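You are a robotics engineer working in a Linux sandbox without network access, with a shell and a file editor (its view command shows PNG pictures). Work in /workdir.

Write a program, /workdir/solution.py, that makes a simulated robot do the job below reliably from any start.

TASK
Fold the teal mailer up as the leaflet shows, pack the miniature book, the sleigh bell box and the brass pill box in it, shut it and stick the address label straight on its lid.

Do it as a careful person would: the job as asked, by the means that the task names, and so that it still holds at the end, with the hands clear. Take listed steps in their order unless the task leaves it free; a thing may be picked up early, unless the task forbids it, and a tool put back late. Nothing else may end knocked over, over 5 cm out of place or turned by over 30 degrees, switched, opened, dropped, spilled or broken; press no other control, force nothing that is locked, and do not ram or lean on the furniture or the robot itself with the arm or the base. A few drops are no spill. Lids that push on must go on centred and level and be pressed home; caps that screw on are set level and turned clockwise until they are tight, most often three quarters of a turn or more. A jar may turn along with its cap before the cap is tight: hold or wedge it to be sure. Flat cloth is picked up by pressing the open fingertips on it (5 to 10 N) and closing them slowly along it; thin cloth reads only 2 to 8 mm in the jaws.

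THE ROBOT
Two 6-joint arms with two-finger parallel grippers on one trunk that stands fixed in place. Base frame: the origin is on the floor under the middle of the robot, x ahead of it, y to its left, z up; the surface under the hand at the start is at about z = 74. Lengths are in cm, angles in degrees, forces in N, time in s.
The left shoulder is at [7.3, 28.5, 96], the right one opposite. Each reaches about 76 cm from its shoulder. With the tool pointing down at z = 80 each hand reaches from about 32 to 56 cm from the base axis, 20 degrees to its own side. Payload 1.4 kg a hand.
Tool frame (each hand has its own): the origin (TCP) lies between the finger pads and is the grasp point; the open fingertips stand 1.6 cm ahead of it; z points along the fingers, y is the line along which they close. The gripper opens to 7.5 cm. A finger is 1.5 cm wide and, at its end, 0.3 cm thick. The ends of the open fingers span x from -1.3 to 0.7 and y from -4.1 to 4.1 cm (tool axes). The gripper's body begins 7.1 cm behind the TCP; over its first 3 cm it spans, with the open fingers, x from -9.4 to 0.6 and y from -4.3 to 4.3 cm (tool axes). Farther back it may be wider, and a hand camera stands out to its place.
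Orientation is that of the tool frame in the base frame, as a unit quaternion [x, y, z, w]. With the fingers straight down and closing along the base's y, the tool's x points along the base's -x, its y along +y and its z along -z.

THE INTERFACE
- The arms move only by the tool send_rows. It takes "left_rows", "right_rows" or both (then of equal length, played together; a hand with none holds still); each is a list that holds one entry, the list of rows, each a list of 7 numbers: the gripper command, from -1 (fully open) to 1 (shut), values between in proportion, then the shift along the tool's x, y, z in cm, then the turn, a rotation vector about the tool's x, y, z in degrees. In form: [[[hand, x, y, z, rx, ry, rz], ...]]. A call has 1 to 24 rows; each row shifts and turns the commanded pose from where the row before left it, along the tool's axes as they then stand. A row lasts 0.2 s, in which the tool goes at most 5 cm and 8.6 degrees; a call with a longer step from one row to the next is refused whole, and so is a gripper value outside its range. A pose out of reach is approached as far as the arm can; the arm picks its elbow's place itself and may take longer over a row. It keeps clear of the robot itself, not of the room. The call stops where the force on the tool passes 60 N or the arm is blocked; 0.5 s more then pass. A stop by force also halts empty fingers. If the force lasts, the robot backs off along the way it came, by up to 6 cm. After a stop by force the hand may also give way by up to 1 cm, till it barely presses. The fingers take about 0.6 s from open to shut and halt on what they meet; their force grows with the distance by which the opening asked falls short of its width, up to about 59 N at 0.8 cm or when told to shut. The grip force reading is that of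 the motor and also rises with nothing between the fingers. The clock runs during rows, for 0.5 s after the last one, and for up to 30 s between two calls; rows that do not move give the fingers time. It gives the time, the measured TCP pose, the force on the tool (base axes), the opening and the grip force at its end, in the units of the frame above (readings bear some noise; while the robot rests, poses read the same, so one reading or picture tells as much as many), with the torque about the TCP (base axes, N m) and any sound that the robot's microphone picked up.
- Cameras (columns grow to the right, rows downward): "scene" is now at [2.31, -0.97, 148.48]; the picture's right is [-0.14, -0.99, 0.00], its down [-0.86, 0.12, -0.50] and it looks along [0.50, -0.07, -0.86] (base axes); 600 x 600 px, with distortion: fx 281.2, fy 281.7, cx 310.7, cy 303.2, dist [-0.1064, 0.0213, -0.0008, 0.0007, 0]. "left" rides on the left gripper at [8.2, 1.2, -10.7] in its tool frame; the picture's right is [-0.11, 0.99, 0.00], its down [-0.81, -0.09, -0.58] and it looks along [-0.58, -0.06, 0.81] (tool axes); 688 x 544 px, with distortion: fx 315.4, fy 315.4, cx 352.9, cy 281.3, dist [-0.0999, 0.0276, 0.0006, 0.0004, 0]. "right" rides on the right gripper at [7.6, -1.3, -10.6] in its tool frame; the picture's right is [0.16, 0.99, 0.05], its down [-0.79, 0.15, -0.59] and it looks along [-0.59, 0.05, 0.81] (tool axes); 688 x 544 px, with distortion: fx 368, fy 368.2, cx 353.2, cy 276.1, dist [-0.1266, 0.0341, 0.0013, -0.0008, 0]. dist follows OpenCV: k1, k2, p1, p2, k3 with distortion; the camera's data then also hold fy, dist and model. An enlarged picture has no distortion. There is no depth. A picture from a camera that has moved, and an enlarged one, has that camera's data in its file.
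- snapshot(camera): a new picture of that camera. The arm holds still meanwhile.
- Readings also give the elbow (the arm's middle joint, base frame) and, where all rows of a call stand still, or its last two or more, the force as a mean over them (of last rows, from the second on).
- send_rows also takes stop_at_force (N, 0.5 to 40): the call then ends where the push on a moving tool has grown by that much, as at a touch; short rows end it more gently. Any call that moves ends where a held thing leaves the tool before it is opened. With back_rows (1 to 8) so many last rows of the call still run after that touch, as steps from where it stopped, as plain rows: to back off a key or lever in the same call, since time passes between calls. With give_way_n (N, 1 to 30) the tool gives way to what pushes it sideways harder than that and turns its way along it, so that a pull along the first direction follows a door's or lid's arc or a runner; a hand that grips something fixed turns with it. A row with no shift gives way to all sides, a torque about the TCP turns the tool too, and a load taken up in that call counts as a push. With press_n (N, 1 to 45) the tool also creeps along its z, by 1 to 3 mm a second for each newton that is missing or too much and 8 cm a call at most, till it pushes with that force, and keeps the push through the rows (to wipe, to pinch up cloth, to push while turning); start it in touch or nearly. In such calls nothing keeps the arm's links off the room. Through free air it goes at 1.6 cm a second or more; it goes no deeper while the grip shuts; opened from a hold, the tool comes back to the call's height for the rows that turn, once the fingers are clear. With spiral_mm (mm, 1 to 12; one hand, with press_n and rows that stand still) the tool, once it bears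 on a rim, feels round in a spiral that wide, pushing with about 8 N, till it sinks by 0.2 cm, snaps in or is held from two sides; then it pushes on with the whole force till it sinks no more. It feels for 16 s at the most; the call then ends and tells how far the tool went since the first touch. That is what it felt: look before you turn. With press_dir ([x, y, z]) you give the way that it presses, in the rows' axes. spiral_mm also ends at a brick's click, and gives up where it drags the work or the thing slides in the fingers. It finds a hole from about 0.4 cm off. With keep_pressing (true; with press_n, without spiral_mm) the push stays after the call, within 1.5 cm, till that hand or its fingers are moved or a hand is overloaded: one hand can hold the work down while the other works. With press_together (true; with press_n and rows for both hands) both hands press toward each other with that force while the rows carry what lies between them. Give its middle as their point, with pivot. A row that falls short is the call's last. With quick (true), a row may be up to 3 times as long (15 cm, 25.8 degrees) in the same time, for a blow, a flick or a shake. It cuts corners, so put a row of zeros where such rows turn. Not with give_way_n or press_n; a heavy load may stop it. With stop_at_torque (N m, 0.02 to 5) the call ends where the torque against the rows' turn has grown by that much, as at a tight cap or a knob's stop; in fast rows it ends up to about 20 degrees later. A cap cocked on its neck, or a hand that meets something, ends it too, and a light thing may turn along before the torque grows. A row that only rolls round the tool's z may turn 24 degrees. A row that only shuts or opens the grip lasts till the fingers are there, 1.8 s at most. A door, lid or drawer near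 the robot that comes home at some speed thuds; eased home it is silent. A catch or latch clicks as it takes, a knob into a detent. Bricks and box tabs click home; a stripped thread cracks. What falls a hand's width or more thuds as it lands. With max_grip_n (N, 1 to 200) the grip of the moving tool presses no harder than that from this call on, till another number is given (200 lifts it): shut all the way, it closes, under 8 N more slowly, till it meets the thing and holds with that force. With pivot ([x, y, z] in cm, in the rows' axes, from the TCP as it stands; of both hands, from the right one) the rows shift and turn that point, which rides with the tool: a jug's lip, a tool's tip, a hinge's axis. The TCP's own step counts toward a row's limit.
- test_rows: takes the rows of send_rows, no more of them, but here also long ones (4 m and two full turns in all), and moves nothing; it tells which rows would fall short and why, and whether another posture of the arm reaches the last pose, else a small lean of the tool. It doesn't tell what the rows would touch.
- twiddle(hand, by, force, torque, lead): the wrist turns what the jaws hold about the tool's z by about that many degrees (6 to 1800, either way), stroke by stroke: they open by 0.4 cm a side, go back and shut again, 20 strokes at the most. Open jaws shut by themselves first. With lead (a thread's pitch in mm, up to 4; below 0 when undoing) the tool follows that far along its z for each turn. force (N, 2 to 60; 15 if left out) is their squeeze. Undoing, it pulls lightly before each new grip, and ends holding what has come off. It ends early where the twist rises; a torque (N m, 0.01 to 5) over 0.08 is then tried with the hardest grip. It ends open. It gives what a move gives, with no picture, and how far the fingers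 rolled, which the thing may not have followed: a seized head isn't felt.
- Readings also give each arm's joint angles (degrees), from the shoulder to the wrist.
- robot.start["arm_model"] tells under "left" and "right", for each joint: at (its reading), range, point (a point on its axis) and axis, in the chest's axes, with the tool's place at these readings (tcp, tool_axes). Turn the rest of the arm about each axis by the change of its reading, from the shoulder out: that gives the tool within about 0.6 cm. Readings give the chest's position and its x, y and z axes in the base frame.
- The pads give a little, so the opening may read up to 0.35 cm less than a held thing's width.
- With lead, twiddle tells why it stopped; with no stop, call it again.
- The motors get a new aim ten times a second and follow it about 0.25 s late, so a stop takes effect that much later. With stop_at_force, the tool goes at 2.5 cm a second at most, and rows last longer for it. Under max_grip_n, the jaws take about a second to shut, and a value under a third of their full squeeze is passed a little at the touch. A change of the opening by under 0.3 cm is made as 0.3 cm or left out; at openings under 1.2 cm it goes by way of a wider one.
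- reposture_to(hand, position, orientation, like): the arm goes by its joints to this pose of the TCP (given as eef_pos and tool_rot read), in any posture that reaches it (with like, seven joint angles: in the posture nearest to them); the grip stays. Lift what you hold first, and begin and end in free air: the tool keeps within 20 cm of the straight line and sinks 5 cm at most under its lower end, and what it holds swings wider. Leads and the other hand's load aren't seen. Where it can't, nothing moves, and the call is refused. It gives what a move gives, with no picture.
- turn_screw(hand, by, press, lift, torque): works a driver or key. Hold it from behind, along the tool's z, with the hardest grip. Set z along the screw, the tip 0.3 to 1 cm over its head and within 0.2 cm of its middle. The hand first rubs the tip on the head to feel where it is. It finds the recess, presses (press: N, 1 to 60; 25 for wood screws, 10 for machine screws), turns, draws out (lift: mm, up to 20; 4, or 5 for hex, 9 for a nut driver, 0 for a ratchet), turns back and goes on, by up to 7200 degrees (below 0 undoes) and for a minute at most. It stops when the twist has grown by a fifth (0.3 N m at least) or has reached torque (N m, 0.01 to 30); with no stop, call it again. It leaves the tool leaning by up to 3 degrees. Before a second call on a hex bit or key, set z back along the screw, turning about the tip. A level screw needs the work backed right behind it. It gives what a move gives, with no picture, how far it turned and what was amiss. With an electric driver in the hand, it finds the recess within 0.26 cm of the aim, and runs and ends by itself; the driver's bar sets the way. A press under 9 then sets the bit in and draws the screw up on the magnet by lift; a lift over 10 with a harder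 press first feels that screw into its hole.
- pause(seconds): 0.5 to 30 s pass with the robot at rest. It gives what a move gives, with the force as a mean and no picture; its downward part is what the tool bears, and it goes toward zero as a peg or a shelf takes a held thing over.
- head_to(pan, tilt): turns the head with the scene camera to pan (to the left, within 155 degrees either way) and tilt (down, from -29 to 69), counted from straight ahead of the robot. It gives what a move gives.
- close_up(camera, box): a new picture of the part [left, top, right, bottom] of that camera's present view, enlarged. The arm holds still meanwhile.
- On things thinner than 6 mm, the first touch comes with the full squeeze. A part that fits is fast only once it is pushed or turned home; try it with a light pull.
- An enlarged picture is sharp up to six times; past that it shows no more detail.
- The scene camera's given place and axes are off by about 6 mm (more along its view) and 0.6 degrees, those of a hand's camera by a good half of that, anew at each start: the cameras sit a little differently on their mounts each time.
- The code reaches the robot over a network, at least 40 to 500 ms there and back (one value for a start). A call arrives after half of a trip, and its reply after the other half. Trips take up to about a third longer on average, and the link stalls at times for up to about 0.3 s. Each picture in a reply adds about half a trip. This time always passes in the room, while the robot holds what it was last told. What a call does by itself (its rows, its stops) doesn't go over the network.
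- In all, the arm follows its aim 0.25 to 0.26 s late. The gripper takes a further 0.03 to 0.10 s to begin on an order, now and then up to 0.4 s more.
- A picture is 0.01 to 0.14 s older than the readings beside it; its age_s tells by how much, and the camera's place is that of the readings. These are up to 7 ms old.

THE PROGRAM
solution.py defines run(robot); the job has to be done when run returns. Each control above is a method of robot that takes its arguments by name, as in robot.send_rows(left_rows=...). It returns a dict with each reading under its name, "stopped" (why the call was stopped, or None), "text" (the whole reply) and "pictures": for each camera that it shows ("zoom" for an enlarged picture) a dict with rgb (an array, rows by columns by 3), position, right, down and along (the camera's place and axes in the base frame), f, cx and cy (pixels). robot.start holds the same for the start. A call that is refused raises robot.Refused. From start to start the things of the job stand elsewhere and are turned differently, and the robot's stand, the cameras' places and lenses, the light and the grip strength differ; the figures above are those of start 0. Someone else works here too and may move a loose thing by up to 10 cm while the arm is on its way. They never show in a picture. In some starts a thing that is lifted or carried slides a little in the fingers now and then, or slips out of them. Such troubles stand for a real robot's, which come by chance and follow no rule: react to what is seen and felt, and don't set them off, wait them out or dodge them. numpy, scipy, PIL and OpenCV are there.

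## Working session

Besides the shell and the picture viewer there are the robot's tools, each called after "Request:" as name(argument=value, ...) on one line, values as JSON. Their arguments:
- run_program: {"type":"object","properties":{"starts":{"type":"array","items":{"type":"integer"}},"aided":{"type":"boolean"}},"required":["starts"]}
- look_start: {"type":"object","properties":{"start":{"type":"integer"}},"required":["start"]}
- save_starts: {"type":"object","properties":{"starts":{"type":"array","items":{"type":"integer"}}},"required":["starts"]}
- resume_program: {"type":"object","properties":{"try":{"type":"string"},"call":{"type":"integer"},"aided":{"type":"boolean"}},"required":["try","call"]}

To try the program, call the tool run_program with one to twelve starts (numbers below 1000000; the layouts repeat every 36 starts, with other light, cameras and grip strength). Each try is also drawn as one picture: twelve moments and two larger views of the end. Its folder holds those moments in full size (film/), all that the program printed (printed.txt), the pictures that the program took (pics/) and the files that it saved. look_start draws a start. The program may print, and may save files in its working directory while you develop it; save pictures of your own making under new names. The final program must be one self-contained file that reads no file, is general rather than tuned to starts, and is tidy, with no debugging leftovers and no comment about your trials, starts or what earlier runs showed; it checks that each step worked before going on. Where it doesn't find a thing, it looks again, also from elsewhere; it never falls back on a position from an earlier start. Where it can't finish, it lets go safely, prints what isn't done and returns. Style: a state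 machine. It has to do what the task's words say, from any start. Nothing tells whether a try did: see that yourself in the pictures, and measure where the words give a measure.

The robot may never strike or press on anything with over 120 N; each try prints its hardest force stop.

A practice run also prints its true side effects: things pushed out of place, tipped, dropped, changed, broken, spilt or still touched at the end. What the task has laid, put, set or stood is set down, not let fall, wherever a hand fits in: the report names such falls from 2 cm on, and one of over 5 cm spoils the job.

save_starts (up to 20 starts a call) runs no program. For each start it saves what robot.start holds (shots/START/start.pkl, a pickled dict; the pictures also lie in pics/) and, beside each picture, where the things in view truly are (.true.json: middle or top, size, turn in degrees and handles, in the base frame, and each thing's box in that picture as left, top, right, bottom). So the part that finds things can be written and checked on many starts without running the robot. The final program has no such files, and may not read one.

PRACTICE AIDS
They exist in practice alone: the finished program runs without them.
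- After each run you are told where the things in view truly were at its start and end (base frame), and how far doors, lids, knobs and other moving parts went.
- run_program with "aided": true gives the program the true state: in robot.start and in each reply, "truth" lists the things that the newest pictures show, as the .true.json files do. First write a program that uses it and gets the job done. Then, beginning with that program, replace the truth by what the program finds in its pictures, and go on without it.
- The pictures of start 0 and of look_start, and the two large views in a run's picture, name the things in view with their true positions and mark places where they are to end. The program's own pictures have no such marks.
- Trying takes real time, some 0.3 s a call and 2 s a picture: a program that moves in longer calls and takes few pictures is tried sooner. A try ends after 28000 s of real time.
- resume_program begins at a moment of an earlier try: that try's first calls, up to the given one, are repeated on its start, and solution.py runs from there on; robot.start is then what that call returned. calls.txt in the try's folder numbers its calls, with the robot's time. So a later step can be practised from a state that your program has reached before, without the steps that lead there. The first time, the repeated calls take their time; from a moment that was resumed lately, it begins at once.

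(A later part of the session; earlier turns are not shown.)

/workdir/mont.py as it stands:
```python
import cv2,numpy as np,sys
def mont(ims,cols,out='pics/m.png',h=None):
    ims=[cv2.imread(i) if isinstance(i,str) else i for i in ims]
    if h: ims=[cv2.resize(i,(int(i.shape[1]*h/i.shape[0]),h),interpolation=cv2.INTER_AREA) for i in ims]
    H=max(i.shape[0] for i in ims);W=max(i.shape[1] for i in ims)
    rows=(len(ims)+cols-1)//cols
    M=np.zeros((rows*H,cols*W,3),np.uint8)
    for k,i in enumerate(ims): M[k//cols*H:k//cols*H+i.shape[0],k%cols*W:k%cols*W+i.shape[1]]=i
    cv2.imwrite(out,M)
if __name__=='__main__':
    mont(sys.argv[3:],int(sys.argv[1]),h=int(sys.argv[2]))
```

```bash
cd /workdir && for s in runs/134_start*; do grep -A8 'STATE pack the pill' $s/log.txt | grep -m1 ' down ' | cut -c1-40; done | tr '\n' ';'; echo; ./lx 134_start286 262 520 220
```

```text
[520] down (180, -10, 0) 2.4 0.26  @40.0;[502] down (180, 28, 0) 2.8 0.16  @40.2,;[505] down (180, 28, 0) 2.8 0.29 Wr=9 @4;[463] down (180, 28, 0) 2.8 0.10  @39.4,;[638] down (180, 28, 0) 2.8 0.50 Wr=3 @4;[462] down (180, 28, 0) 2.8 -0.02 Wr=3 @;[485] down (0, 28, 0) 2.8 0.03 Tr=81 Ir=;[534] down (180, 28, 0) 2.8 0.20  @40.5,;[442] down (0, 20, 0) 2.7 0.13  @40.2,6.;[526] down (0, 28, 0) 2.8 -0.15  @43.2,9;[458] down (180, 28, 0) 2.8 0.54 Tr=82 I;
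[262] STATE make room for the left ears 
[263] goal [40.5 -12. ] -84.0
[264] goal [40.5 -12. ] -90.0
[265] LOOK [40.2 -11.8] -90.4 Or=-1 544/572 @39.8,-11.3,-91
[265] side (0, 0.0, 0.0) 46.16
[270] shut 2.41 0.25
[271] shut 0.25 0.27
[274] under front=71 back=70 FEr=100 @40.1,-10.9,-91 tilt5 | [22.1 -0.2 1.3] [-1.6 0.3 -1.7] 0.0 F6
[277] bent front=75 back=70 Or=82 Tr=7 Ir=6 FEr=100 Wr=10 @39.7,-9.8,-89 | [9.2 -0.5 10.9] [-2. 0.7 -2.3] 0.0 F2
[283] LOOK [40.2 -10.9] -90.2 Or=36 558/577 @39.9,-10.4,-90
[283] side (36, 0.0, 0.0) 47.38
[284] STATE fold the left ears in 
[285] LOOK [40.3 -11. ] -90.2 FEl=-1 BEl=1 559/576 @39.9,-10.4,-90
[286] goal [40.5 -20. ] -90.0
[290] shut 2.39 0.28
[291] shut 0.28 0.28
[299] sight right 430 403 [0.04 -0.03 -0.03] [0.01 0.02 0. ]
[301] pin before 8 | [2.4 -1.2 0.3] [-0.4 2.8 -6.9] 4.96 F8
[302] pin before 26.0 | [2.4 -1.3 0.2] [-0.2 3. -15.7] 4.96 F16
[303] pinned | [2.6 -2.1 -0.4] [0. 1.6 -30.3] 4.96 F28
[307] ear [40. 3. 98.] 2.3 front=77 back=68 FEl=159 Or=36 FEr=100 @40.2,-19.0,-90 | [-5.9 -4.5 1.8] [1.4 -0.5 -0.7] 0.0 F3
[313] ear [35. -25. 93.] 2.0 front=77 back=68 BEl=161 Or=36 FEr=100 @40.2,-19.0,-90 | [-5.8 4.7 1.7] [1.3 1.6 -0.3] 0.0 F4
[319] LOOK [40.6 -19.5] -89.3 front=76 back=69 FEl=94 BEl=95 557/606 back:2/14 @40.2,-19.0,-90
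[320] STATE make room for the right side 
[321] goal [40.62 -12. ] -90.0
[325] shut 2.37 0.27
[326] shut 0.27 0.28
[331] STATE bend the right side up 
[332] LOOK [40.5 -12.4] -90.8 Or=34 553/590 @40.1,-11.9,-91
[332] side (33, 5.1, 0.9000000000000001) 48.46
[333] STATE roll the right side over 
[334] LOOK [40.5 -12.4] -90.8 FEl=94 BEl=95 FEr=101 BEr=93 556/589 @40.1,-11.9,-91
[335] LOOK [40.5 -12.4] -90.8 front=75 back=69 553/588 back:5/15 @40.1,-11.9,-91
[335] lean (45, 10) 5.9
[339] pressed 22 [88. 88. 84. 84.] front=82 back=77 @40.1,-11.9,-91 | [-8.4 -0.8 5.3] [0.6 0.6 -13.7] 3.86 F14
[342] tipshift [-0.03 0.16 0.33] [-0.09 -0.03 -0.11]
[342] LOOK [40.4 -12.4] -90.9 front=81 back=78 FEl=88 BEl=88 748/882 back:16/42 @40.1,-11.9,-91
[344] pressed 22 [94. 97. 84. 84.] back=85 @40.1,-11.9,-91 tilt2 | [-8.9 -1.2 4.4] [2.1 1.1 -21.7] 2.51 F22
[347] tipshift [-0.13 0.15 -0.06] [0.12 -0.07 -0.22]
[347] LOOK [40.5 -12.3] -90.3 front=86 back=85 FEl=80 BEl=83 549/807 back:15/48 FEl:9/20 @40.1,-11.9,-91 tilt2
[349] pressed 22 [95. 99. 88. 88.] BEl=82 @40.1,-11.9,-91 | [-8.8 -1.4 4.3] [2.8 1. -21.8] 2.09 F22
[352] tipshift [0.01 0.11 -0.04] [-0. -0.07 -0.1 ]
[352] LOOK [40.5 -12.3] -90.8 front=88 back=88 FEl=85 BEl=87 603/794 back:14/50 BEl:12/30 @40.0,-11.9,-91
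[357] rolling FEl=78 BEl=76 Or=78 Tr=41 Ir=78 FEr=108 @40.0,-11.9,-92 tilt1 | [9.2 -0.6 5.8] [-4. -0.1 -4.1] 3.47 F3
[358] LOOK [40.4 -12.2] -90.8 Or=78 265/323 @40.0,-11.9,-92 tilt1
[360] 135 FEl=72 BEl=73 Tr=7 Ir=113 FEr=115 Wr=50 @40.1,-11.9,-91 | [8.8 -0.5 5.5] [-3.2 4.9 -14.6] 3.14 F16
[362] low FEl=72 BEl=72 Tr=13 Ir=109 FEr=112 Wr=70 @40.2,-11.9,-90 | [9. -0.5 5.2] [-1.6 15.6 -40.1] 3.65 F41
[364] squeezed FEl=61 BEl=71 Tr=30 Ir=133 Wr=67 @42.0,-12.5,-80 | [10. 3.2 4.3] [-1.2 1.7 -14.3] 1.76 F16
[366] squeezed FEl=61 BEl=71 Tr=46 Ir=128 Wr=70 @42.1,-12.5,-80 | [10.1 3.2 4.2] [-1.4 1.6 -14.1] 1.39 F19
[368] squeezed FEl=62 BEl=71 Tr=54 Ir=125 Wr=73 @42.0,-12.4,-80 | [10.1 3.1 4.3] [-0.8 2.2 -15.1] 1.12 F22
[372] leaned 0.88 FEl=60 BEl=70 Tr=56 Ir=123 @42.3,-12.5,-79 | [10.3 3.7 3.9] [-2.1 18.1 -23.9] 1.34 F23
[373] half [23.3 5.6 -49.5] | [10.3 3.5 3.3] [-1.6 29.6 -44.1] 1.32 F51
[375] palm [10.3 -3.4 8.7] FEl=60 BEl=70 Tr=58 Ir=122 @42.3,-12.5,-79 | [10.3 3.5 3.3] [-1.6 29.5 -44. ] 1.32 F50
[378] leaned 0.88 FEl=60 BEl=70 Tr=58 Ir=121 @42.2,-12.5,-79 | [10.4 3.3 2.1] [-0.8 14.6 -23.2] 1.65 F24
[379] half [12.9 2.7 -32.9] | [10.4 3.3 2. ] [-0.7 17.1 -29.2] 1.62 F31
[381] palm [10.3 -3.4 7.6] FEl=60 BEl=70 Tr=58 Ir=121 @42.2,-12.4,-79 | [10.4 3.3 2. ] [-0.7 16.9 -29.1] 1.62 F29
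[384] leaned 0.95 FEl=61 BEl=70 Tr=59 Ir=120 @42.1,-12.4,-80 tilt1 | [10.2 3.3 2.7] [-0.8 8.4 -12. ] 1.39 F13
[385] half [14.2 1.9 -35.2] | [10.2 2.9 1.9] [-0.3 18.9 -31.8] 1.36 F31
[387] palm [10.3 -3.8 7.5] FEl=60 BEl=70 Tr=59 Ir=120 @42.0,-12.3,-81 | [10.2 2.9 1.9] [-0.3 18.8 -31.8] 1.36 F32
[390] leaned 0.8 FEl=60 BEl=70 Tr=59 Ir=121 @42.0,-12.3,-81 | [10.3 2.9 1.9] [-0.8 18.6 -31.3] 1.57 F29
[391] half [13.5 2.6 -33.4] | [10.3 2.9 1.8] [-0.8 18. -30.5] 1.55 F31
[393] palm [10.2 -3.7 7.5] FEl=60 BEl=70 Tr=59 Ir=121 @42.0,-12.3,-81 | [10.3 2.9 1.8] [-0.7 18.1 -30.6] 1.55 F31
[396] leaned 0.8 FEl=61 BEl=70 Tr=60 Ir=120 @42.0,-12.3,-81 tilt2 | [10.1 3.1 2.6] [-0.9 10.1 -13.6] 1.27 F11
[397] half [14. 1.8 -34.2] | [10.1 2.6 1.6] [-0.2 18.3 -31. ] 1.2 F32
[399] palm [10.2 -4. 7.3] FEl=61 BEl=70 Tr=60 Ir=120 @41.9,-12.2,-82 | [10.1 2.6 1.5] [-0.2 18.2 -30.8] 1.2 F33
[402] leaned 0.95 FEl=62 BEl=70 Tr=61 Ir=119 @42.0,-11.9,-84 | [9.6 2.9 1.9] [-0.5 13.3 -20.6] 1.01 F20
[403] half [10.8 1.5 -30.9] | [9.6 2.9 1.7] [-0.1 15.6 -28.1] 0.94 F28
[404] TEXT ['stopped in row 1 (right hand): the held thing left the tool; the commanded pose is now the measured one']
[407] palm [9.8 -3.8 7. ] FEl=68 BEl=76 Tr=61 Ir=118 @42.3,-11.8,-85 | [9.6 2.8 1.3] [-0.2 12.8 -24.3] 0.88 F34
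[410] leaned 1.02 FEl=68 BEl=76 Tr=62 Ir=118 @42.3,-11.8,-85 | [9.6 3.1 1.8] [-0.5 1.5 -1.9] 1.11 F3
[411] half [7.2 0.9 -24.3] | [9.5 3.1 1.5] [-0.3 11.4 -22.5] 1.11 F24
[413] palm [9.6 -3.6 6.6] FEl=68 BEl=76 Tr=62 Ir=118 @42.3,-11.8,-86 | [9.6 3.1 1. ] [0. 8.9 -22.9] 1.11 F27
[416] leaned 0.7 FEl=70 BEl=76 Tr=62 Ir=118 @42.2,-11.8,-86 | [9.6 3.3 1.1] [-0.2 3.8 -10.1] 1.02 F17
[417] half [1.8 0.6 -16.4] | [9.6 3.2 1.1] [-0.1 5.4 -15.2] 1.01 F21
[419] palm [9.7 -4. 6.1] FEl=70 BEl=76 Tr=62 Ir=117 @42.2,-11.8,-86 | [9.7 2.5 0.3] [0.3 10.3 -29.9] 0.99 F37
[425] clicks 0
[426] LOOK [42.3 -12.4] -85.4 Or=45 287/572 @42.0,-11.9,-86
[428] LOOK [42.3 -12.4] -85.4 Or=45 283/577 @42.0,-11.9,-86
[429] LOOK [42.4 -12.4] -85.3 front=80 back=77 FEl=83 BEl=77 Or=45 Tr=71 Ir=36 FEr=92 BEr=23 492/607 @42.0,-11.9,-86
[429] side (48, 51.0, 51.0) 59.1
[430] STATE fold the left ears in 
[431] LOOK [42.4 -12.4] -85.4 FEl=83 BEl=77 504/597 @42.0,-11.9,-86
[432] goal [42.34 -21. ] -90.0
[436] shut 2.38 0.27
[437] shut 0.27 0.27
[445] sight right 463 421 [0.03 -0.06 -0.06] [0. 0.01 -0.01]
[447] pin before 8 | [2.6 -1.2 0.3] [-0.3 2.3 -5.9] 4.96 F8
[448] pin before 26.0 | [2.6 -1.3 0.2] [-0.2 2.9 -15.1] 4.96 F16
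[449] pinned | [2.7 -2.1 -0.4] [0. 1.6 -29.8] 4.96 F36
[453] ear [40. -12. 98.] 2.5 front=78 back=76 FEl=162 BEl=76 Or=52 Ir=75 @42.0,-20.1,-90 | [-5.8 -4.5 1.6] [0.5 -0.5 -0.5] 0.0 F2
[459] ear [35. 5. 93.] 2.5 front=78 back=70 BEl=161 Or=52 Ir=75 @42.0,-20.1,-90 | [-5.9 4.7 1.6] [1.7 1.3 -0.8] 0.0 F6
[465] LOOK [42.4 -20.6] -89.7 front=77 back=71 FEl=97 BEl=98 544/645 back:4/18 @42.0,-20.1,-90
[466] STATE make room for the right side 
[467] goal [42.4 -12. ] -90.0
[471] shut 0.36 0.27
[472] shut 0.27 0.27
[477] STATE bend the right side up 
[478] LOOK [42.3 -12.4] -90.9 Or=49 519/641 @41.9,-11.9,-91
[478] side (48, 51.0, 51.0) 57.62
[479] STATE roll the right side over 1
[480] LOOK [42.3 -12.4] -90.9 FEl=97 BEl=97 FEr=94 BEr=87 544/655 @41.9,-11.9,-91
[481] LOOK [42.3 -12.4] -90.9 front=76 back=70 539/655 back:3/18 @41.9,-11.9,-91
[481] lean (45, 10) 5.9
[485] pressed 22 [88. 88. 84. 84.] front=84 back=76 lid=-6 @41.9,-11.9,-91 | [-8.3 -0.8 5.3] [-0.4 -0.1 -13.6] 4.05 F15
[488] tipshift [-0.01 0.05 0.11] [-0.14 -0.01 -0.08]
[488] LOOK [42.3 -12.4] -91.0 front=83 back=77 FEl=88 BEl=93 653/894 back:2/27 @41.9,-11.9,-91
[490] pressed 22 [92. 97. 83. 83.] back=85 lid=-6 @41.9,-11.9,-91 tilt1 | [-8.8 -1.3 4.5] [0.4 0.7 -21.3] 2.81 F22
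[493] tipshift [-0.01 0.05 -0.04] [0.39 -0.16 -0.13]
[493] LOOK [42.3 -12.5] -90.6 front=86 back=84 FEl=81 BEl=85 542/845 back:4/36 FEl:5/19 BEl:13/32 @41.9,-11.9,-91 tilt1
[495] pressed 22 [93. 99. 86. 86.] lid=-6 @41.9,-11.9,-91 | [-8.7 -1.4 4.5] [1.5 1. -21.6] 2.65 F23
[498] tipshift [0.09 -0.04 0.04] [0.21 -0.18 -0.02]
[498] LOOK [42.3 -12.4] -91.0 front=87 back=86 FEl=85 BEl=90 645/881 back:2/39 @41.9,-11.9,-91
[502] rolling Tr=24 Ir=76 @41.9,-11.9,-91 tilt1 | [6.3 -0.9 6.7] [-2. 0.3 0.1] 7.5 F6
[503] LOOK [42.3 -12.2] -90.4 Or=91 269/328 @41.9,-11.9,-91 tilt1
[505] 135 FEl=80 Tr=43 Ir=104 @41.9,-11.9,-91 | [8.9 -1.1 4.1] [-2.3 0.8 -3.5] 2.98 F5
[507] low FEl=75 Tr=49 Ir=115 @42.6,-12.0,-87 | [9.5 0.2 1.6] [-2. 0.3 -5.8] 3.71 F7
[509] squeezed FEl=75 BEl=83 Tr=47 Ir=115 @42.6,-12.0,-87 | [9.6 0.1 1.7] [-0.4 0.9 -5.1] 3.61 F3
[511] squeezed FEl=75 BEl=83 Tr=46 Ir=114 @42.6,-12.0,-87 | [9.5 -0. 1.8] [-0.5 1.7 -6.7] 3.51 F8
[513] squeezed FEl=75 BEl=83 Tr=46 Ir=114 @42.6,-12.0,-87 | [9.5 -0.1 1.9] [-0.6 2. -7.4] 3.46 F10
[513] TROUBLE ['first_side:1785', 'roll_side:1748'] a side wall does not roll over
[519] STATE fold the left ears in 
[520] LOOK [43.2 -12.7] -87.0 FEl=77 BEl=79 246/529 @42.8,-12.2,-87
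```

```bash
cd /workdir && R=runs/134_start286; python3 mont.py 3 500 $R/p357_s.jpg $R/p360_s.jpg $R/p362_s.jpg $R/p502_s.jpg $R/p505_s.jpg $R/p509_s.jpg; for s in runs/134_start*; do echo -n "${s: -3} "; grep -m1 -A3 '\] rolling' $s/log.txt | grep -v LOOK | sed -E 's/ +/ /g; s/\[ /[/g' | cut -c1-150; done; grep -A4 '\] rolling' runs/134_start286/log.txt | grep -v LOOK | sed -E 's/ +/ /g; s/\[ /[/g' | cut -c1-150 | tail -30
```

```text
217 [347] rolling Or=79 Tr=55 Ir=61 FEr=103 @40.1,-1.9,-90 | [9.1 -0.2 5.6] [-1.1 -1.1 -1.5] 3.57 F2
[350] 135 Tr=58 Ir=82 @40.1,-1.9,-91 | [8.4 -0.5 4.2] [-1.2 0.4 -2.1] 3.13 F4
[352] low Tr=69 @40.1,-1.9,-91 | [8.5 -0.5 0.7] [0.4 -0.1 -1.1] 3.45 F3
224 [334] rolling FEl=82 Or=81 Tr=84 Ir=23 BEr=104 Wr=4 @39.6,5.1,-90 | [9. -0.4 5.6] [-1.2 -1.1 -2. ] 3.7 F4
[337] 135 FEl=81 Tr=58 Ir=57 BEr=118 @39.5,5.1,-90 | [8.2 -0.3 5.6] [-3.2 2.7 -9.5] 3.11 F15
[339] low FEl=81 Tr=98 Ir=58 @39.5,5.1,-90 | [8.3 -0.5 0.9] [0.5 0.2 -2.1] 3.48 F2
250 [377] rolling FEl=82 BEl=82 Or=79 Tr=32 Wr=9 @41.3,-11.5,-91 | [9. -0.1 5.7] [-0.4 0.3 -0.5] 3.43 F1
[380] 135 FEl=75 BEl=75 Tr=49 @41.2,-11.5,-91 | [8.2 -0.5 4.5] [-1.5 0.5 -4. ] 3.09 F5
[382] low FEl=74 BEl=74 Tr=50 Ir=106 @41.2,-11.5,-91 | [8.3 -0.7 0.7] [0.5 -0.3 -0.5] 3.43 F2
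254 [351] rolling Ir=8 @40.5,-3.3,-90 | [8.6 -0.8 5.7] [-1.3 0. -2.7] 3.42 F6
[354] 135 Tr=97 Ir=33 @40.5,-3.3,-90 | [8.4 -0.6 4.5] [-1.9 1.4 -4.9] 3.09 F9
[356] low Tr=98 Ir=58 @40.5,-3.3,-90 | [8.3 -0.3 0.8] [0.5 -0.5 -0.8] 3.48 F2
258 [375] rolling Or=79 Tr=61 Ir=54 FEr=106 Wr=3 @40.2,8.7,-90 | [9. -0.4 5.5] [-1.9 -0.9 -2. ] 3.48 F4
[378] 135 Tr=47 Ir=70 FEr=119 Wr=3 @40.2,8.7,-90 | [8.1 -0.4 5.4] [-3.2 2.7 -8.1] 3.17 F14
[380] low Ir=70 @40.2,8.7,-90 | [8.3 -0.7 0.5] [0.7 -0.3 -0.3] 3.51 F3
264 [332] rolling Or=80 Tr=81 Ir=26 FEr=105 Wr=3 @42.9,-2.6,-90 | [8.8 -0.2 5.6] [-0.8 -1.3 -1.2] 3.7 F3
[335] 135 Tr=63 Ir=78 @42.9,-2.6,-91 | [8.2 -0.4 4.1] [-1. -0.3 -1.1] 3.0 F5
[337] low Tr=73 Ir=83 @42.9,-2.6,-91 | [8.3 -0.5 0.5] [0.6 -0.3 -0.1] 3.62 F2
273 [370] rolling Ir=12 FEr=107 Wr=4 @44.5,-0.9,-85 | [8.6 -0.5 5.6] [-0.9 -0.1 -2.6] 3.43 F2
[373] 135 Ir=17 FEr=115 BEr=107 Wr=4 @45.0,-0.7,-84 | [8. 0.1 5.9] [-3.2 4.1 -10.7] 3.02 F17
[375] low FEl=98 BEl=98 Tr=98 Ir=60 @46.3,0.2,-77 | [7.9 0.5 0.7] [0.6 -1.5 0.7] 3.68 F3
277 [356] rolling Or=78 Tr=74 Ir=35 FEr=98 BEr=100 @40.9,6.0,-86 | [9.1 -0.2 5.7] [-2.3 -0.7 -2.7] 3.73 F7
[359] 135 Tr=64 Ir=77 @40.8,6.0,-86 | [8.3 -0.5 4.3] [-1.6 0.3 -2.7] 2.94 F3
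[361] low Tr=74 Ir=83 @40.8,6.0,-86 | [8.3 -0.8 0.5] [0.4 0.2 -1. ] 3.48 F3
278 [330] rolling Or=79 Tr=79 Ir=30 FEr=97 BEr=101 Wr=3 @40.5,-3.0,-91 | [9. -0.2 5.6] [-1.2 -1.5 -1.5] 3.74 F3
[333] 135 Tr=70 Ir=69 @40.5,-3.0,-91 | [8.2 -0.5 4.3] [-1.2 0.2 -2.3] 3.07 F4
[335] low Tr=79 Ir=77 @40.5,-3.0,-91 | [8.3 -0.6 0.7] [0.7 -0.1 -1.1] 3.7 F1
282 [365] rolling Or=83 Ir=8 Wr=4 @43.4,14.7,-91 | [8.2 -0.8 5.6] [0.3 -0.8 -1.9] 3.45 F6
[368] 135 Ir=21 BEr=101 Wr=4 @43.4,14.7,-91 | [7.8 -0.9 5.7] [-2.8 3.1 -7.7] 2.93 F11
[370] low Tr=97 Ir=59 @43.4,14.7,-91 | [7.9 -0.6 0.5] [1.6 -0.7 -0.4] 3.57 F3
283 [336] rolling Or=82 Tr=81 Ir=25 BEr=105 Wr=3 @39.6,16.0,-90 | [8.8 -0.3 5.5] [-1. -0.7 -2.1] 3.68 F11
[339] 135 Tr=72 Ir=67 @39.6,16.0,-90 | [8.3 -0.3 4.3] [-1.7 0.1 -2.5] 2.95 F6
[341] low Tr=82 Ir=74 @39.6,16.0,-90 | [8.3 -0.4 0.5] [0.4 -0. -0.9] 3.72 F3
286 [357] rolling FEl=78 BEl=76 Or=78 Tr=41 Ir=78 FEr=108 @40.0,-11.9,-92 tilt1 | [9.2 -0.6 5.8] [-4. -0.1 -4.1] 3.47 F3
[360] 135 FEl=72 BEl=73 Tr=7 Ir=113 FEr=115 Wr=50 @40.1,-11.9,-91 | [8.8 -0.5 5.5] [-3.2 4.9 -14.6] 3.14 F16
[362] low FEl=72 BEl=72 Tr=13 Ir=109 FEr=112 Wr=70 @40.2,-11.9,-90 | [9. -0.5 5.2] [-1.6 15.6 -40.1] 3.65 F41
--
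[594] rolling FEl=82 Tr=24 Ir=76 Wr=31 @42.3,-12.1,-92 tilt1 | [6.3 -0.7 6.7] [-1.7 -0.2 0.3] 7.48 F6
[597] 135 FEl=80 Tr=42 Ir=102 @42.3,-12.1,-92 | [8.8 -0.9 4.1] [-1.5 0.4 -3. ] 3.0 F5
[599] low FEl=77 Tr=48 Ir=114 @42.5,-12.2,-90 | [9. -0.5 0.8] [-0.8 -0.1 -1.6] 3.43 F3
[601] squeezed FEl=75 BEl=82 Tr=47 Ir=116 @42.3,-12.3,-92 | [9.4 -1. 0.9] [0.5 1.2 -2.1] 3.35 F2
--
[681] rolling Tr=24 Ir=76 Wr=30 @41.4,-12.0,-92 tilt1 | [6.3 -0.7 6.8] [-1.6 0.4 -0.8] 7.48 F6
[684] 135 FEl=81 Tr=42 Ir=103 @41.4,-12.0,-92 | [8.8 -0.9 4.1] [-2. 1. -3.7] 3.07 F6
[686] low FEl=77 Tr=49 Ir=117 @41.9,-12.0,-89 | [9.7 0.4 2.1] [-2.6 1.2 -9.4] 3.71 F11
[688] squeezed FEl=77 Tr=49 Ir=118 @41.9,-12.1,-89 | [9.9 0.7 2.1] [-1. 0.6 -6.4] 3.68 F6
--
[780] rolling Tr=24 Ir=76 Wr=30 @41.7,-11.8,-92 | [6.5 -0.7 6.8] [-1.9 0.5 -1.1] 7.48 F3
[783] 135 Tr=43 Ir=103 @41.7,-11.7,-92 | [8.8 -1. 4. ] [-1.6 0.8 -2.9] 3.07 F6
[785] low Tr=49 Ir=117 @42.0,-11.8,-90 | [9.6 0.3 2.2] [-2.1 2.3 -10.4] 3.77 F10
[787] squeezed Tr=50 Ir=119 @42.0,-11.8,-90 | [10. 0.7 2.1] [-1.2 0.8 -6.6] 3.7 F6
--
[861] rolling Tr=24 Ir=76 Wr=36 @41.8,-11.9,-92 tilt1 | [6.4 -0.7 6.8] [-1.5 0.6 -1.2] 7.48 F2
[864] 135 FEl=79 Tr=42 Ir=102 @41.8,-11.9,-91 | [8.7 -0.8 4.1] [-1.4 0.6 -2.9] 3.09 F6
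[866] low FEl=77 Tr=49 Ir=119 @42.1,-11.9,-90 | [9.7 0.4 2.2] [-2.5 2.1 -10.4] 3.53 F12
[868] squeezed FEl=76 Tr=52 Ir=120 @42.1,-11.9,-90 | [10.1 0.8 2.2] [-1.2 0.9 -6.7] 3.5 F5
--
[945] rolling Tr=24 Ir=76 Wr=34 @42.1,-11.7,-92 tilt1 | [6.4 -0.7 6.8] [-1.6 0.5 -0.6] 7.48 F2
[948] 135 FEl=80 Tr=42 Ir=101 @42.1,-11.7,-92 | [8.7 -0.9 4.2] [-1.7 1.5 -4.3] 3.07 F9
[950] low FEl=73 BEl=83 Tr=47 Ir=114 @42.7,-11.8,-88 | [9.3 0.4 1.9] [-2.1 1.2 -7.9] 3.68 F11
[952] squeezed FEl=72 BEl=83 Tr=47 Ir=114 @42.7,-11.8,-88 | [9.5 0.5 2. ] [-0.5 1.6 -6.6] 3.61 F8
--
[1042] rolling FEl=83 Tr=24 Ir=76 @42.4,-11.8,-92 tilt1 | [6.4 -0.8 6.6] [-1.3 -0.1 0.4] 7.49 F6
[1045] 135 FEl=80 Tr=42 Ir=99 @42.4,-11.8,-92 | [8.4 -0.7 4.1] [-1.3 0.6 -2.7] 3.0 F6
[1047] low FEl=80 Tr=45 Ir=108 @42.4,-11.8,-92 | [8.3 -0.5 0.6] [0.8 -0.2 -0.2] 3.61 F2
[1049] squeezed FEl=76 BEl=82 Tr=60 Ir=120 @42.3,-11.9,-92 tilt1 | [9.6 -0.8 0.7] [0.7 0.5 0.1] 0.88 F3
```

View /workdir/pics/m.png

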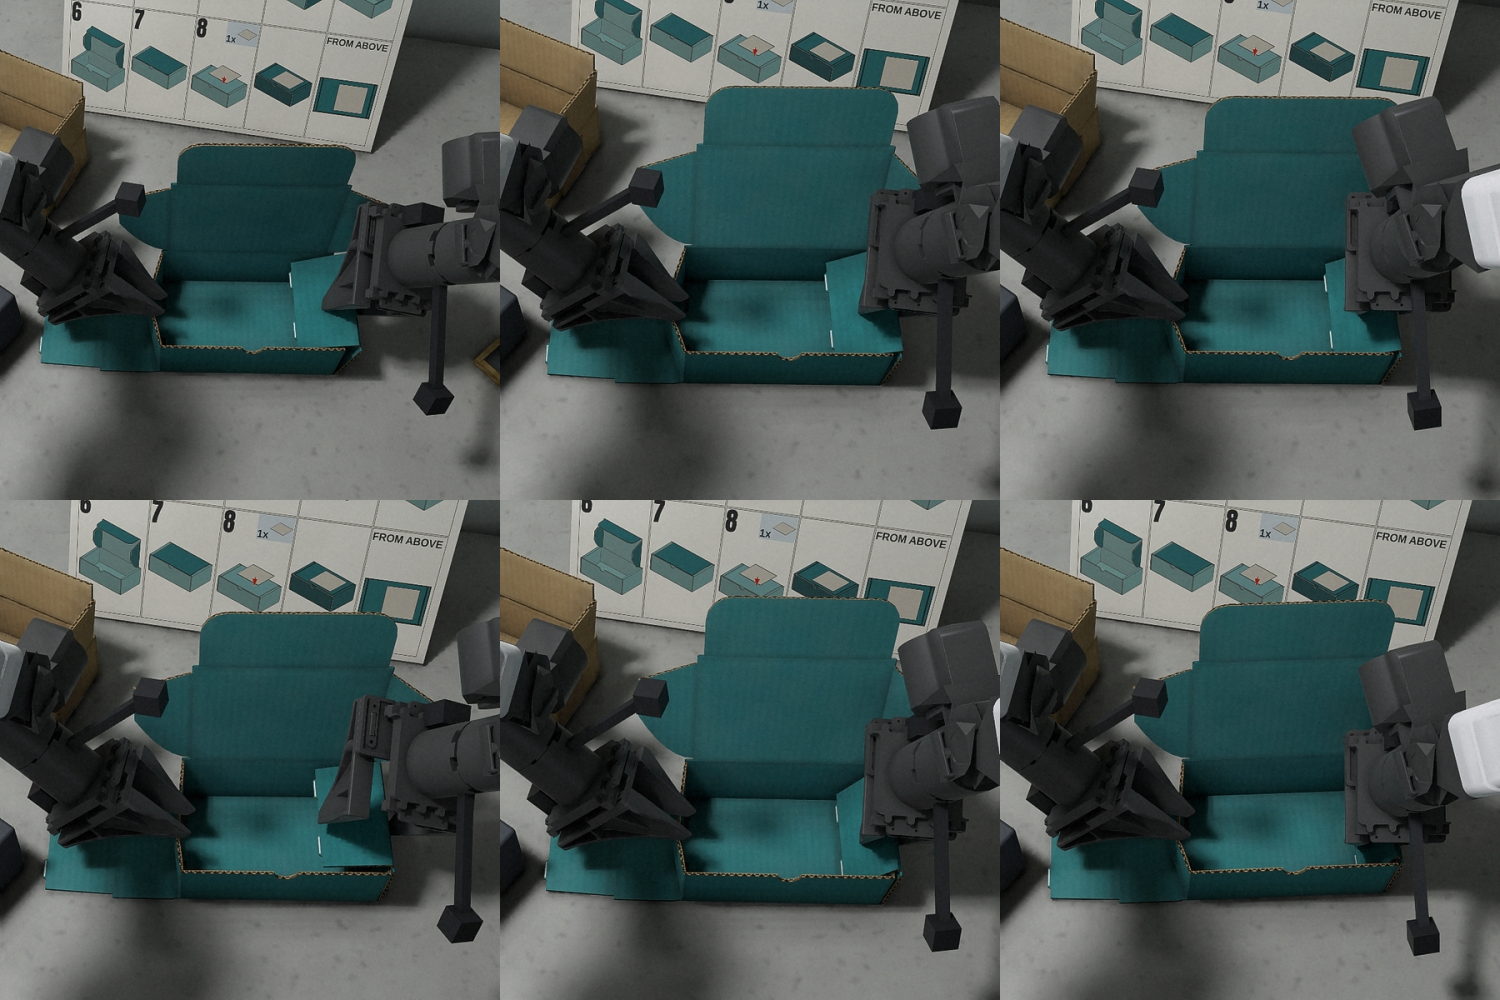

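```bash
cd /workdir && python3 moved.py 134_start277 134_start286 | cut -c1-200 | head -30; ./lx 134_start277 260 465 170 | grep -vE 'shut|pin before|sight|leaned|half|palm|squeezed'; sed -n '/def push_ear/,/def fold_ears/p' src/g_fold.py | head -32
```

```text
134_start277
   mailing carton right flap (5.0,) -> (-0.3,) calls 209..223 raise the back wall 
   mailing carton back flap (4.0,) -> (21.5,) calls 209..223 raise the back wall 
   mailing carton (53.9, 36.5, -171.0) -> (54.6, 36.7, -168.0) calls 187..223 raise the back wall 
   order tray (41.4, -33.1, -166.0) -> (42.1, -33.5, -165.0) calls 554..557 pack the sleigh bell box 
   order tray (42.1, -33.5, -165.0) -> (41.9, -32.9, -166.0) calls 580..592 pack the book 
134_start286
   mailing carton back flap (4.0,) -> (7.1,) calls 96..1011 make room for the right side 
   mailing carton back flap (7.1,) -> (4.0,) calls 1016..109 lay the blank ready 
[260] STATE make room for the left ears 
[261] goal [40.5 3.41] -99.0
[262] goal [40.5 6.41] -81.0
[272] LOOK [40.4 6.2] -81.6 Or=-1 550/572 @40.8,6.3,-82
[272] side (0, 0.0, 0.0) 48.7
[279] under front=70 back=72 FEr=98 @40.5,6.7,-82 tilt5 | [22. -0.6 0.8] [-0.6 0.4 -0.3] 0.0 F3
[282] bent front=74 back=72 Tr=7 Ir=6 FEr=98 Wr=3 @40.3,7.3,-80 | [9. -0.2 11. ] [-1.3 0.6 -1.4] 0.0 F2
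[287] LOOK [40. 6.6] -80.9 Or=39 498/512 @40.4,6.8,-81
[287] side (39, 3.0, 3.0) 48.01
[288] STATE fold the left ears in 
[289] LOOK [40. 6.6] -80.8 FEl=-1 BEl=-0 500/513 @40.4,6.8,-81
[290] goal [40.5 -3. ] -90.0
[307] pinned | [3. -1.9 -0.6] [-0. 0.5 -27. ] 4.96 F28
[311] ear [40. -7. 98.] 2.4 front=75 back=70 FEl=165 Or=39 FEr=98 @40.7,-3.0,-90 | [-6.1 -4.5 1.6] [0.6 -0.6 -0.2] 0.0 F7
[317] ear [35. -35. 120.] 1.8 front=74 back=68 BEl=159 Or=39 FEr=98 @40.7,-3.0,-90 | [-5.6 4.8 2. ] [-0.1 0.8 0.2] 0.0 F4
[323] LOOK [40.4 -3.1] -90.0 front=74 back=70 FEl=98 BEl=94 551/599 back:1/16 @40.8,-3.0,-90
[324] STATE make room for the right side 
[325] goal [40.5 6. ] -84.0
[335] STATE bend the right side up 
[336] LOOK [40.5 5.8] -85.3 Or=38 501/527 @40.9,6.0,-86
[336] side (39, 0.0, 0.0) 49.14
[337] STATE roll the right side over 
[338] LOOK [40.5 5.8] -85.4 FEl=98 BEl=94 FEr=98 BEr=92 503/526 @40.9,6.0,-86
[339] LOOK [40.5 5.8] -85.4 front=73 back=68 502/527 back:2/10 @40.9,6.0,-86
[339] lean (37, 0) 5.72
[343] pressed 22 [88. 88. 84. 84.] front=80 back=77 FEr=98 @40.9,6.0,-86 | [-7.8 -0.1 5.6] [-0.5 0.3 -14.2] 3.61 F18
[346] tipshift [-0.08 -0.11 0.12] [-0.25 0.08 0.1 ]
[346] LOOK [40.5 5.8] -85.3 front=79 back=78 FEl=92 BEl=91 578/651 back:17/36 @40.9,6.0,-86
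[348] pressed 22 [95. 96. 81. 81.] front=86 back=85 @40.9,6.0,-86 | [-8. -0.1 5. ] [-0.6 0.4 -21.7] 2.15 F24
[351] tipshift [-0.01 -0.03 0.26] [-0.22 0.05 0.11]
[351] LOOK [40.5 5.8] -85.3 front=85 back=85 FEl=91 BEl=91 518/610 back:14/37 @40.9,6.0,-86
[356] rolling Or=78 Tr=74 Ir=35 FEr=98 BEr=100 @40.9,6.0,-86 | [9.1 -0.2 5.7] [-2.3 -0.7 -2.7] 3.73 F7
[357] LOOK [40.5 5.8] -85.4 Or=79 299/325 @40.9,6.0,-86
[359] 135 Tr=64 Ir=77 @40.8,6.0,-86 | [8.3 -0.5 4.3] [-1.6 0.3 -2.7] 2.94 F3
[361] low Tr=74 Ir=83 @40.8,6.0,-86 | [8.3 -0.8 0.5] [0.4 0.2 -1. ] 3.48 F3
[369] TEXT ['stopped in row 5 (right hand): the held thing left the tool; the commanded pose is now the measured one']
[374] TEXT ['heard: click, click']
[384] clicks 2
[385] LOOK [41. 6.1] -84.4 Or=90 402/494 Or:0/2 @41.4,6.2,-85
[385] side (60, 33.0, 33.0) -13.96
[386] STATE set the left ears again 
[387] LOOK [41. 6.1] -84.4 FEl=83 BEl=86 427/486 @41.4,6.2,-85
[388] goal [40.98 -2.44] -90.0
[404] pinned | [3.1 -2. -0.6] [-0.1 0.9 -27.3] 5.04 F29
[408] ear [40. -12. 98.] 2.5 FEl=162 @40.6,-2.2,-90 | [-6. -4. 1.2] [2.4 -0.5 -1.3] 0.0 F4
[414] LOOK [40.3 -2.3] -89.4 front=88 back=89 FEl=98 BEl=76 447/504 back:1/10 @40.6,-2.2,-90
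[415] STATE set the left ears again 1
[416] LOOK [40.3 -2.3] -89.4 FEl=98 BEl=76 447/504 @40.6,-2.2,-90
[417] goal [40.5 -2.29] -90.0
[425] pinned | [3. -2. -0.6] [-0.1 0.9 -27.3] 5.04 F30
[429] ear [22. -5. 93.] 2.2 BEl=168 @40.6,-2.2,-90 | [-5.8 4.7 1.6] [2.5 2. -0.7] 0.0 F3
[435] LOOK [40.3 -2.3] -89.4 front=88 back=89 FEl=98 BEl=101 443/512 back:1/21 @40.6,-2.2,-90
[436] STATE make room for the left side 
[437] goal [40.5 -8.28] -90.0
[447] STATE bend the left side up 
[448] LOOK [40.1 -8. ] -89.3 Ol=-2 444/518 @40.5,-7.9,-90
[448] side (0, 0.0, 0.0) 49.8
[456] under BEl=100 @39.9,-8.1,-89 tilt4 | [-21.9 -0.6 0.9] [0.4 0.3 -0.2] 0.0 F4
[459] bent Ol=84 Tl=7 Il=6 BEl=100 @39.6,-9.0,-91 | [-9. -0.3 10.9] [1.1 0.2 -1. ] 0.0 F5
[464] LOOK [39.3 -8.7] -90.1 Ol=38 455/511 @39.6,-8.6,-90
[464] side (36, 5.1, 0.9000000000000001) 47.68
[465] STATE check the right side 
    def push_ear(self, ear, over):
        """Swings an ear to an angle, holds it there and lets it spring back."""
        (kind, s), arm, start = ear, self.arms[ear[1]], self.mailer.angles[ear]
        front = kind == "front ear"
        crease = Crease(ear, self.mailer.angles, -7.0 if front else 7.0)
        upward = Crease(ear, self.mailer.angles, -8.0 if front else 8.0).centre - crease.centre
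        fixtures = Boxes(self.fixtures.values())
        wing = Boxes([box for name, *box in zip(NAMES, self.mailer.places(), OUTLINES) if name == ("wing", s)])
        # The hand's leans and heading: the usual first ones, the last ones, and first ones that dodge obstacles.
        if front:
            usual, last, dodges = (40, -12, 98), (55, -8, 120), block((40,), (-12, -7, -2, 3), (98,))
        else:
            usual, last, dodges = (35, 5, 93), (50, -33, 53), block((22, 35), range(-35, 6, 10), (0, 45, 93, 120))

        def leaning(first, angle, gap=0.0, force=0.0, beyond=0.0):
            R = sided(s, *(np.interp(angle, (0, 160), pair) for pair in zip(first, last)))
            radius = np.interp(angle, (0, 90, 150), (3.5, 3.8, 4.3)) + beyond
            clear = max(1.1 + 0.05 * abs(first[1] - usual[1]) - 0.28 * beyond, 0.6 * beyond) + 0.3 * self.attempt
            point = crease.at(angle, radius, -0.6 - gap * clear) + beyond * upward
            return self.station(point, R, 0.0, force * crease.out(angle + 90))

        def merit(first):
            stations = (leaning(first, start, 1, beyond=3), leaning(first, start, 1), leaning(first, 90),
                        backed(leaning(first, 70), 7))
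            rooms = [min(arm.room(T, fixtures), 4 * arm.room(T, wing) + 2.5) for T, _, _ in stations]
            return min(2.5, *rooms) - np.abs(first - usual) @ (0.015, 0.015, 0.003)

        dodge = max(dodges, key=merit)
        on = partial(leaning, dodge)
        self.swing({arm: on(start, 1, beyond=3)})
        self.work(arm, [on(start, 1), on(start)], 6)
        self.work(arm, [on(angle, force=1.6) for angle in np.linspace(start + 12, over, 8)], 4)
```

```bash
cd /workdir && ./lx 134_start277 75 260 190 | grep -E 'STATE|goal|dragged|^\[(18[6-9]|19|20|21|22[0-3])'; sed -n '/def clear_back/,/def push_ear/p' src/g_fold.py; ls runs/134_start277 | grep -E '^p(18[5-9]|19|2[012]).*jpg' | tr '\n' ' '; sed -n 7,9p runs/134_start277/log.txt | cut -c1-250
```

```text
[75] STATE lay the blank ready 
[76] goal [39.5 4.43] -90.0
[94] dragged [39.5 4.43] -90.0 @37.3,2.8,-90
[107] dragged [39.5 4.43] -90.0 @39.8,3.8,-89
[108] STATE lift the lid's wing 
[137] STATE crease the front wall 
[163] STATE raise the front wall 
[186] STATE make room for the back wall 
[187] goal [39.5 4.29] -90.0
[188] STATE raise the back wall 
[192] sight left 477 456 [0.06 -0.03 0.02] [0.02 -0. 0. ]
[194] pin before 8 | [-3.7 -0.7 0.5] [1. 0.7 -3.2] 0.0 F5
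[195] pin before 26.0 | [-3.8 -0.8 0.3] [1.9 1.1 -11.7] 0.0 F15
[196] pinned | [-4.2 -1.5 -0.5] [0.5 0.2 -26.6] 0.0 F33
[200] shut 0.25 0.25
[202] 78 front=81 back=84 Wr=15 @41.2,4.4,-92 | [11.7 6.9 11.8] [1.7 -3.8 2.1] 0.27 F9
[209] sight left 273 238 [-0.16 -0.42 -0.03] [-0.15 -0.18 -0.07]
[211] pin before 8 | [-21.7 -0.6 0.4] [-0.1 0.9 -3.9] 7.45 F10
[212] pin before 30 | [-21.7 -0.7 0.3] [0.1 1. -12.4] 7.45 F15
[213] pinned | [-21.8 -1.3 -0.3] [0.1 0.3 -31.1] 7.45 F34
[216] 139 BEl=-4 BEr=-4 Wr=-20 @40.2,4.8,-97 tilt4 | [10.9 -3.8 9.5] [1.2 0.1 -4. ] 0.26 F5
[223] LOOK [40. 4.6] -95.8 front=80 back=80 Wr=4 543/565 back:0/8 @40.4,4.7,-96
[224] STATE fold the right ears in 
[226] goal [40.5 4.06] -87.0
[260] STATE make room for the left ears 
    def clear_back(self):
        """Slides the blank back if it has strayed from where the back wall can be raised."""
        return self.lies_at(self.work_place(39.5, (-3, 5), ROOM_FOR_BACK), 2.5) or self.place_blank()

    def back_stands(self):
        """Whether the back wall is up, and the lid's wing flat enough to let the side flap by."""
        return self.mailer.angles["back"] > 64 and self.mailer.angles["wing", 1] < 13 + 2 * self.attempt

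    def raise_back(self):
        """Swings the back wall well past upright by the lid's wing; the pinning hand makes way halfway."""
        arm, back = self.rig.right, max(self.mailer.angles["back"], 0)
        if self.back_stands():
            return True
        self.pin(self.rig.left, (-4, -1), hand((-25, -22), 85))
        self.pinch_wing(back)
        self.work(arm, [self.on_wing(max(angle, back), push=2.6) for angle in (8, 20, 30, 45, 60, 78)], 5)
        self.peek(78, arm)
        self.work(arm, [self.on_wing(60, push=1), self.on_wing(max(42, back))], 5)
        self.mailer.angles.update({"back": max(42, back), ("wing", 1): 19})
        self.withdraw(-1)
        self.pin(self.rig.left, (-21.8, -0.6), hand((-17, 0), 0), OPEN, 30)
        self.work(arm, [self.on_wing(max(angle, back), push=2.3) for angle in (55, 70, 85, 100, 115, 128, 139)], 5)
        self.peek(139, arm)
        self.rig.wait(12)
        self.work(arm, [self.on_wing(angle) for angle in (130, 115, 100, 85)], 6)
        self.release_wing(85)
        self.mailer.angles["back"] = 78
        self.withdraw(1, -1)
        self.look({"front": (50, 110), "back": (0, 110), ("wing", 1): (-20, 40)}, 3)
        return self.back_stands()

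    def push_ear(self, ear, over):
p185_s.jpg p187_s.jpg p190_s.jpg p192_l.jpg p202_s.jpg p207_s.jpg p209_l.jpg p216_s.jpg p223_s.jpg p225_s.jpg p226_s.jpg [7] STATE survey the table 
[8] {'tray': (array([ 40.8, -33.4]), 15), 'carton': (array([53.9, 36.6]), -170)} 0.71 [(41.4, -33.1, 73.8, -166.0, 0)]
[8] label [24.83 41.42 80.61] -67.0 0.66 [(25.4, 41.8, 80.7, -66.0, 0)]
```

```bash
cd /workdir && R=runs/134_start277; python3 mont.py 3 500 $R/p187_s.jpg $R/p207_s.jpg $R/p209_l.jpg $R/p216_s.jpg $R/p223_s.jpg $R/p008_s.jpg; sed -n '/def room/,/def within_reach/p' src/d_rig.py | head -40; sed -n '/def survey/,/def sight/p' src/f_job.py | head -60; grep -n "CARTON\b.*=\|^BODY\|^HAND_\|^FLAPS" -A3 src/*.py | head -30
```

```text
    def room(self, T, obstacles):
        """The least of those gaps at a pose, the fingers' apart."""
        q, spare = self.joints_for(T)
        return min(spare / 3, self.gaps(q, OPEN, obstacles)[:-4].min())

    def camera_room(self, station):
        """How far the camera keeps from the chest in the pose that is commanded to get a station's push."""
        q = self.joints_for(station.pose)[0]
        return CHEST.gaps(apply(self.kinematics.chain(q + self.give(q) @ station.push)[0], [self.camera_at]))[0] - 4

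    def way(self, end, opening, obstacles, speed):
        """Postures, a row apart, that lead to an end posture directly or else by the freest detour."""
        start, best = self.joints_for(self.aim)[0], None
        wanted = np.minimum(np.minimum(self.gaps(start, opening, obstacles), self.gaps(end, opening, obstacles)), 2.5)
        for first, last in DETOURS:
            marks = [start, *(self.joints_for(pose(p=shift) @ self.at(q))[0]
                              for shift, q in ((first, start), (last, end)) if np.any(shift)), end]
            postures = []
            for a, b in zip(marks, marks[1:]):
                poses = [self.at(q) for q in np.linspace(a, b, 5)]
                rows = 4 * max(max(np.divide(apart(A, B), (0.2 * speed, 7.6))) for A, B in zip(poses, poses[1:]))
                postures += [*np.linspace(a, b, max(1, math.ceil(rows)) + 1)[1:]]
            lack = max((wanted - self.gaps(q, opening, obstacles)).max() for q in postures)
            if best is None or lack < best[0] - 0.3:
                best = lack, postures
            if best[0] < 0.6:
                break
        log('way', self.name, best[0], first, last) if best[0] > .6 else 0
        return best[1]

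    def calibrate(self):
        """Fits the errors to the camera poses that were measured against the mailer."""
        for _ in range(5):
            H, g = np.diag(ARM_SPREAD ** -2.0), -self.errors / ARM_SPREAD ** 2
            for q, play, seen, spread in self.sightings:
                T, J = self.model(q, play, slopes=True)
                camera = T @ self.mount()
                miss = np.r_[seen[:3, 3] - camera[:3, 3], rotvec(seen @ inv(camera))]
                weight = np.linalg.inv(spread + 0.08 ** 2 * np.eye(6))
                H, g = H + J.T @ weight @ J, g + J.T @ weight @ miss
    def survey(self):
        """Finds what stands around the blank: the label's feeder, the tray and the open carton."""
        if self.attempt:
            self.turn_head(*((12, 58), (-12, 58), (0, 52))[self.attempt % 3])
            self.look()
        self.scene = picture = self.rig.picture()
        tops = [find_thing(picture, thing, pose(p=(42, -30, self.table + 2)), 34, 0.25) for thing in THINGS]
        middles = [found[0][:2, 3] for found in tops if found]
        if len(middles) < 2:
            return False
        self.fixtures["tray"] = find_tray(picture, pose(p=(*np.mean(middles, 0), self.table)))
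        T, match = find_carton(picture, pose(p=(64, 34, self.table)))
        if match > 0.25:
            self.fixtures["carton"] = T, CARTON * (1.07, 1.09, 1)
        log({k: (T[:2, 3].round(1), round(rotvec(T)[2])) for k, (T, _) in self.fixtures.items()}, match, true_of('order tray'))
        return self.find_label(picture)

    def sight(self, arm, slack=1.5, reaches=()):
src/e_vision.py:328:CARTON = np.vstack([block((-8.4, 8.4), (-6.4, 6.4), (0,)), block((-8.8, 8.8), (-6.8, 6.8), (12.2,))])
src/e_vision.py-329-
src/e_vision.py-330-
src/e_vision.py-331-def match_label(picture, frame, half, step, yaws):
```

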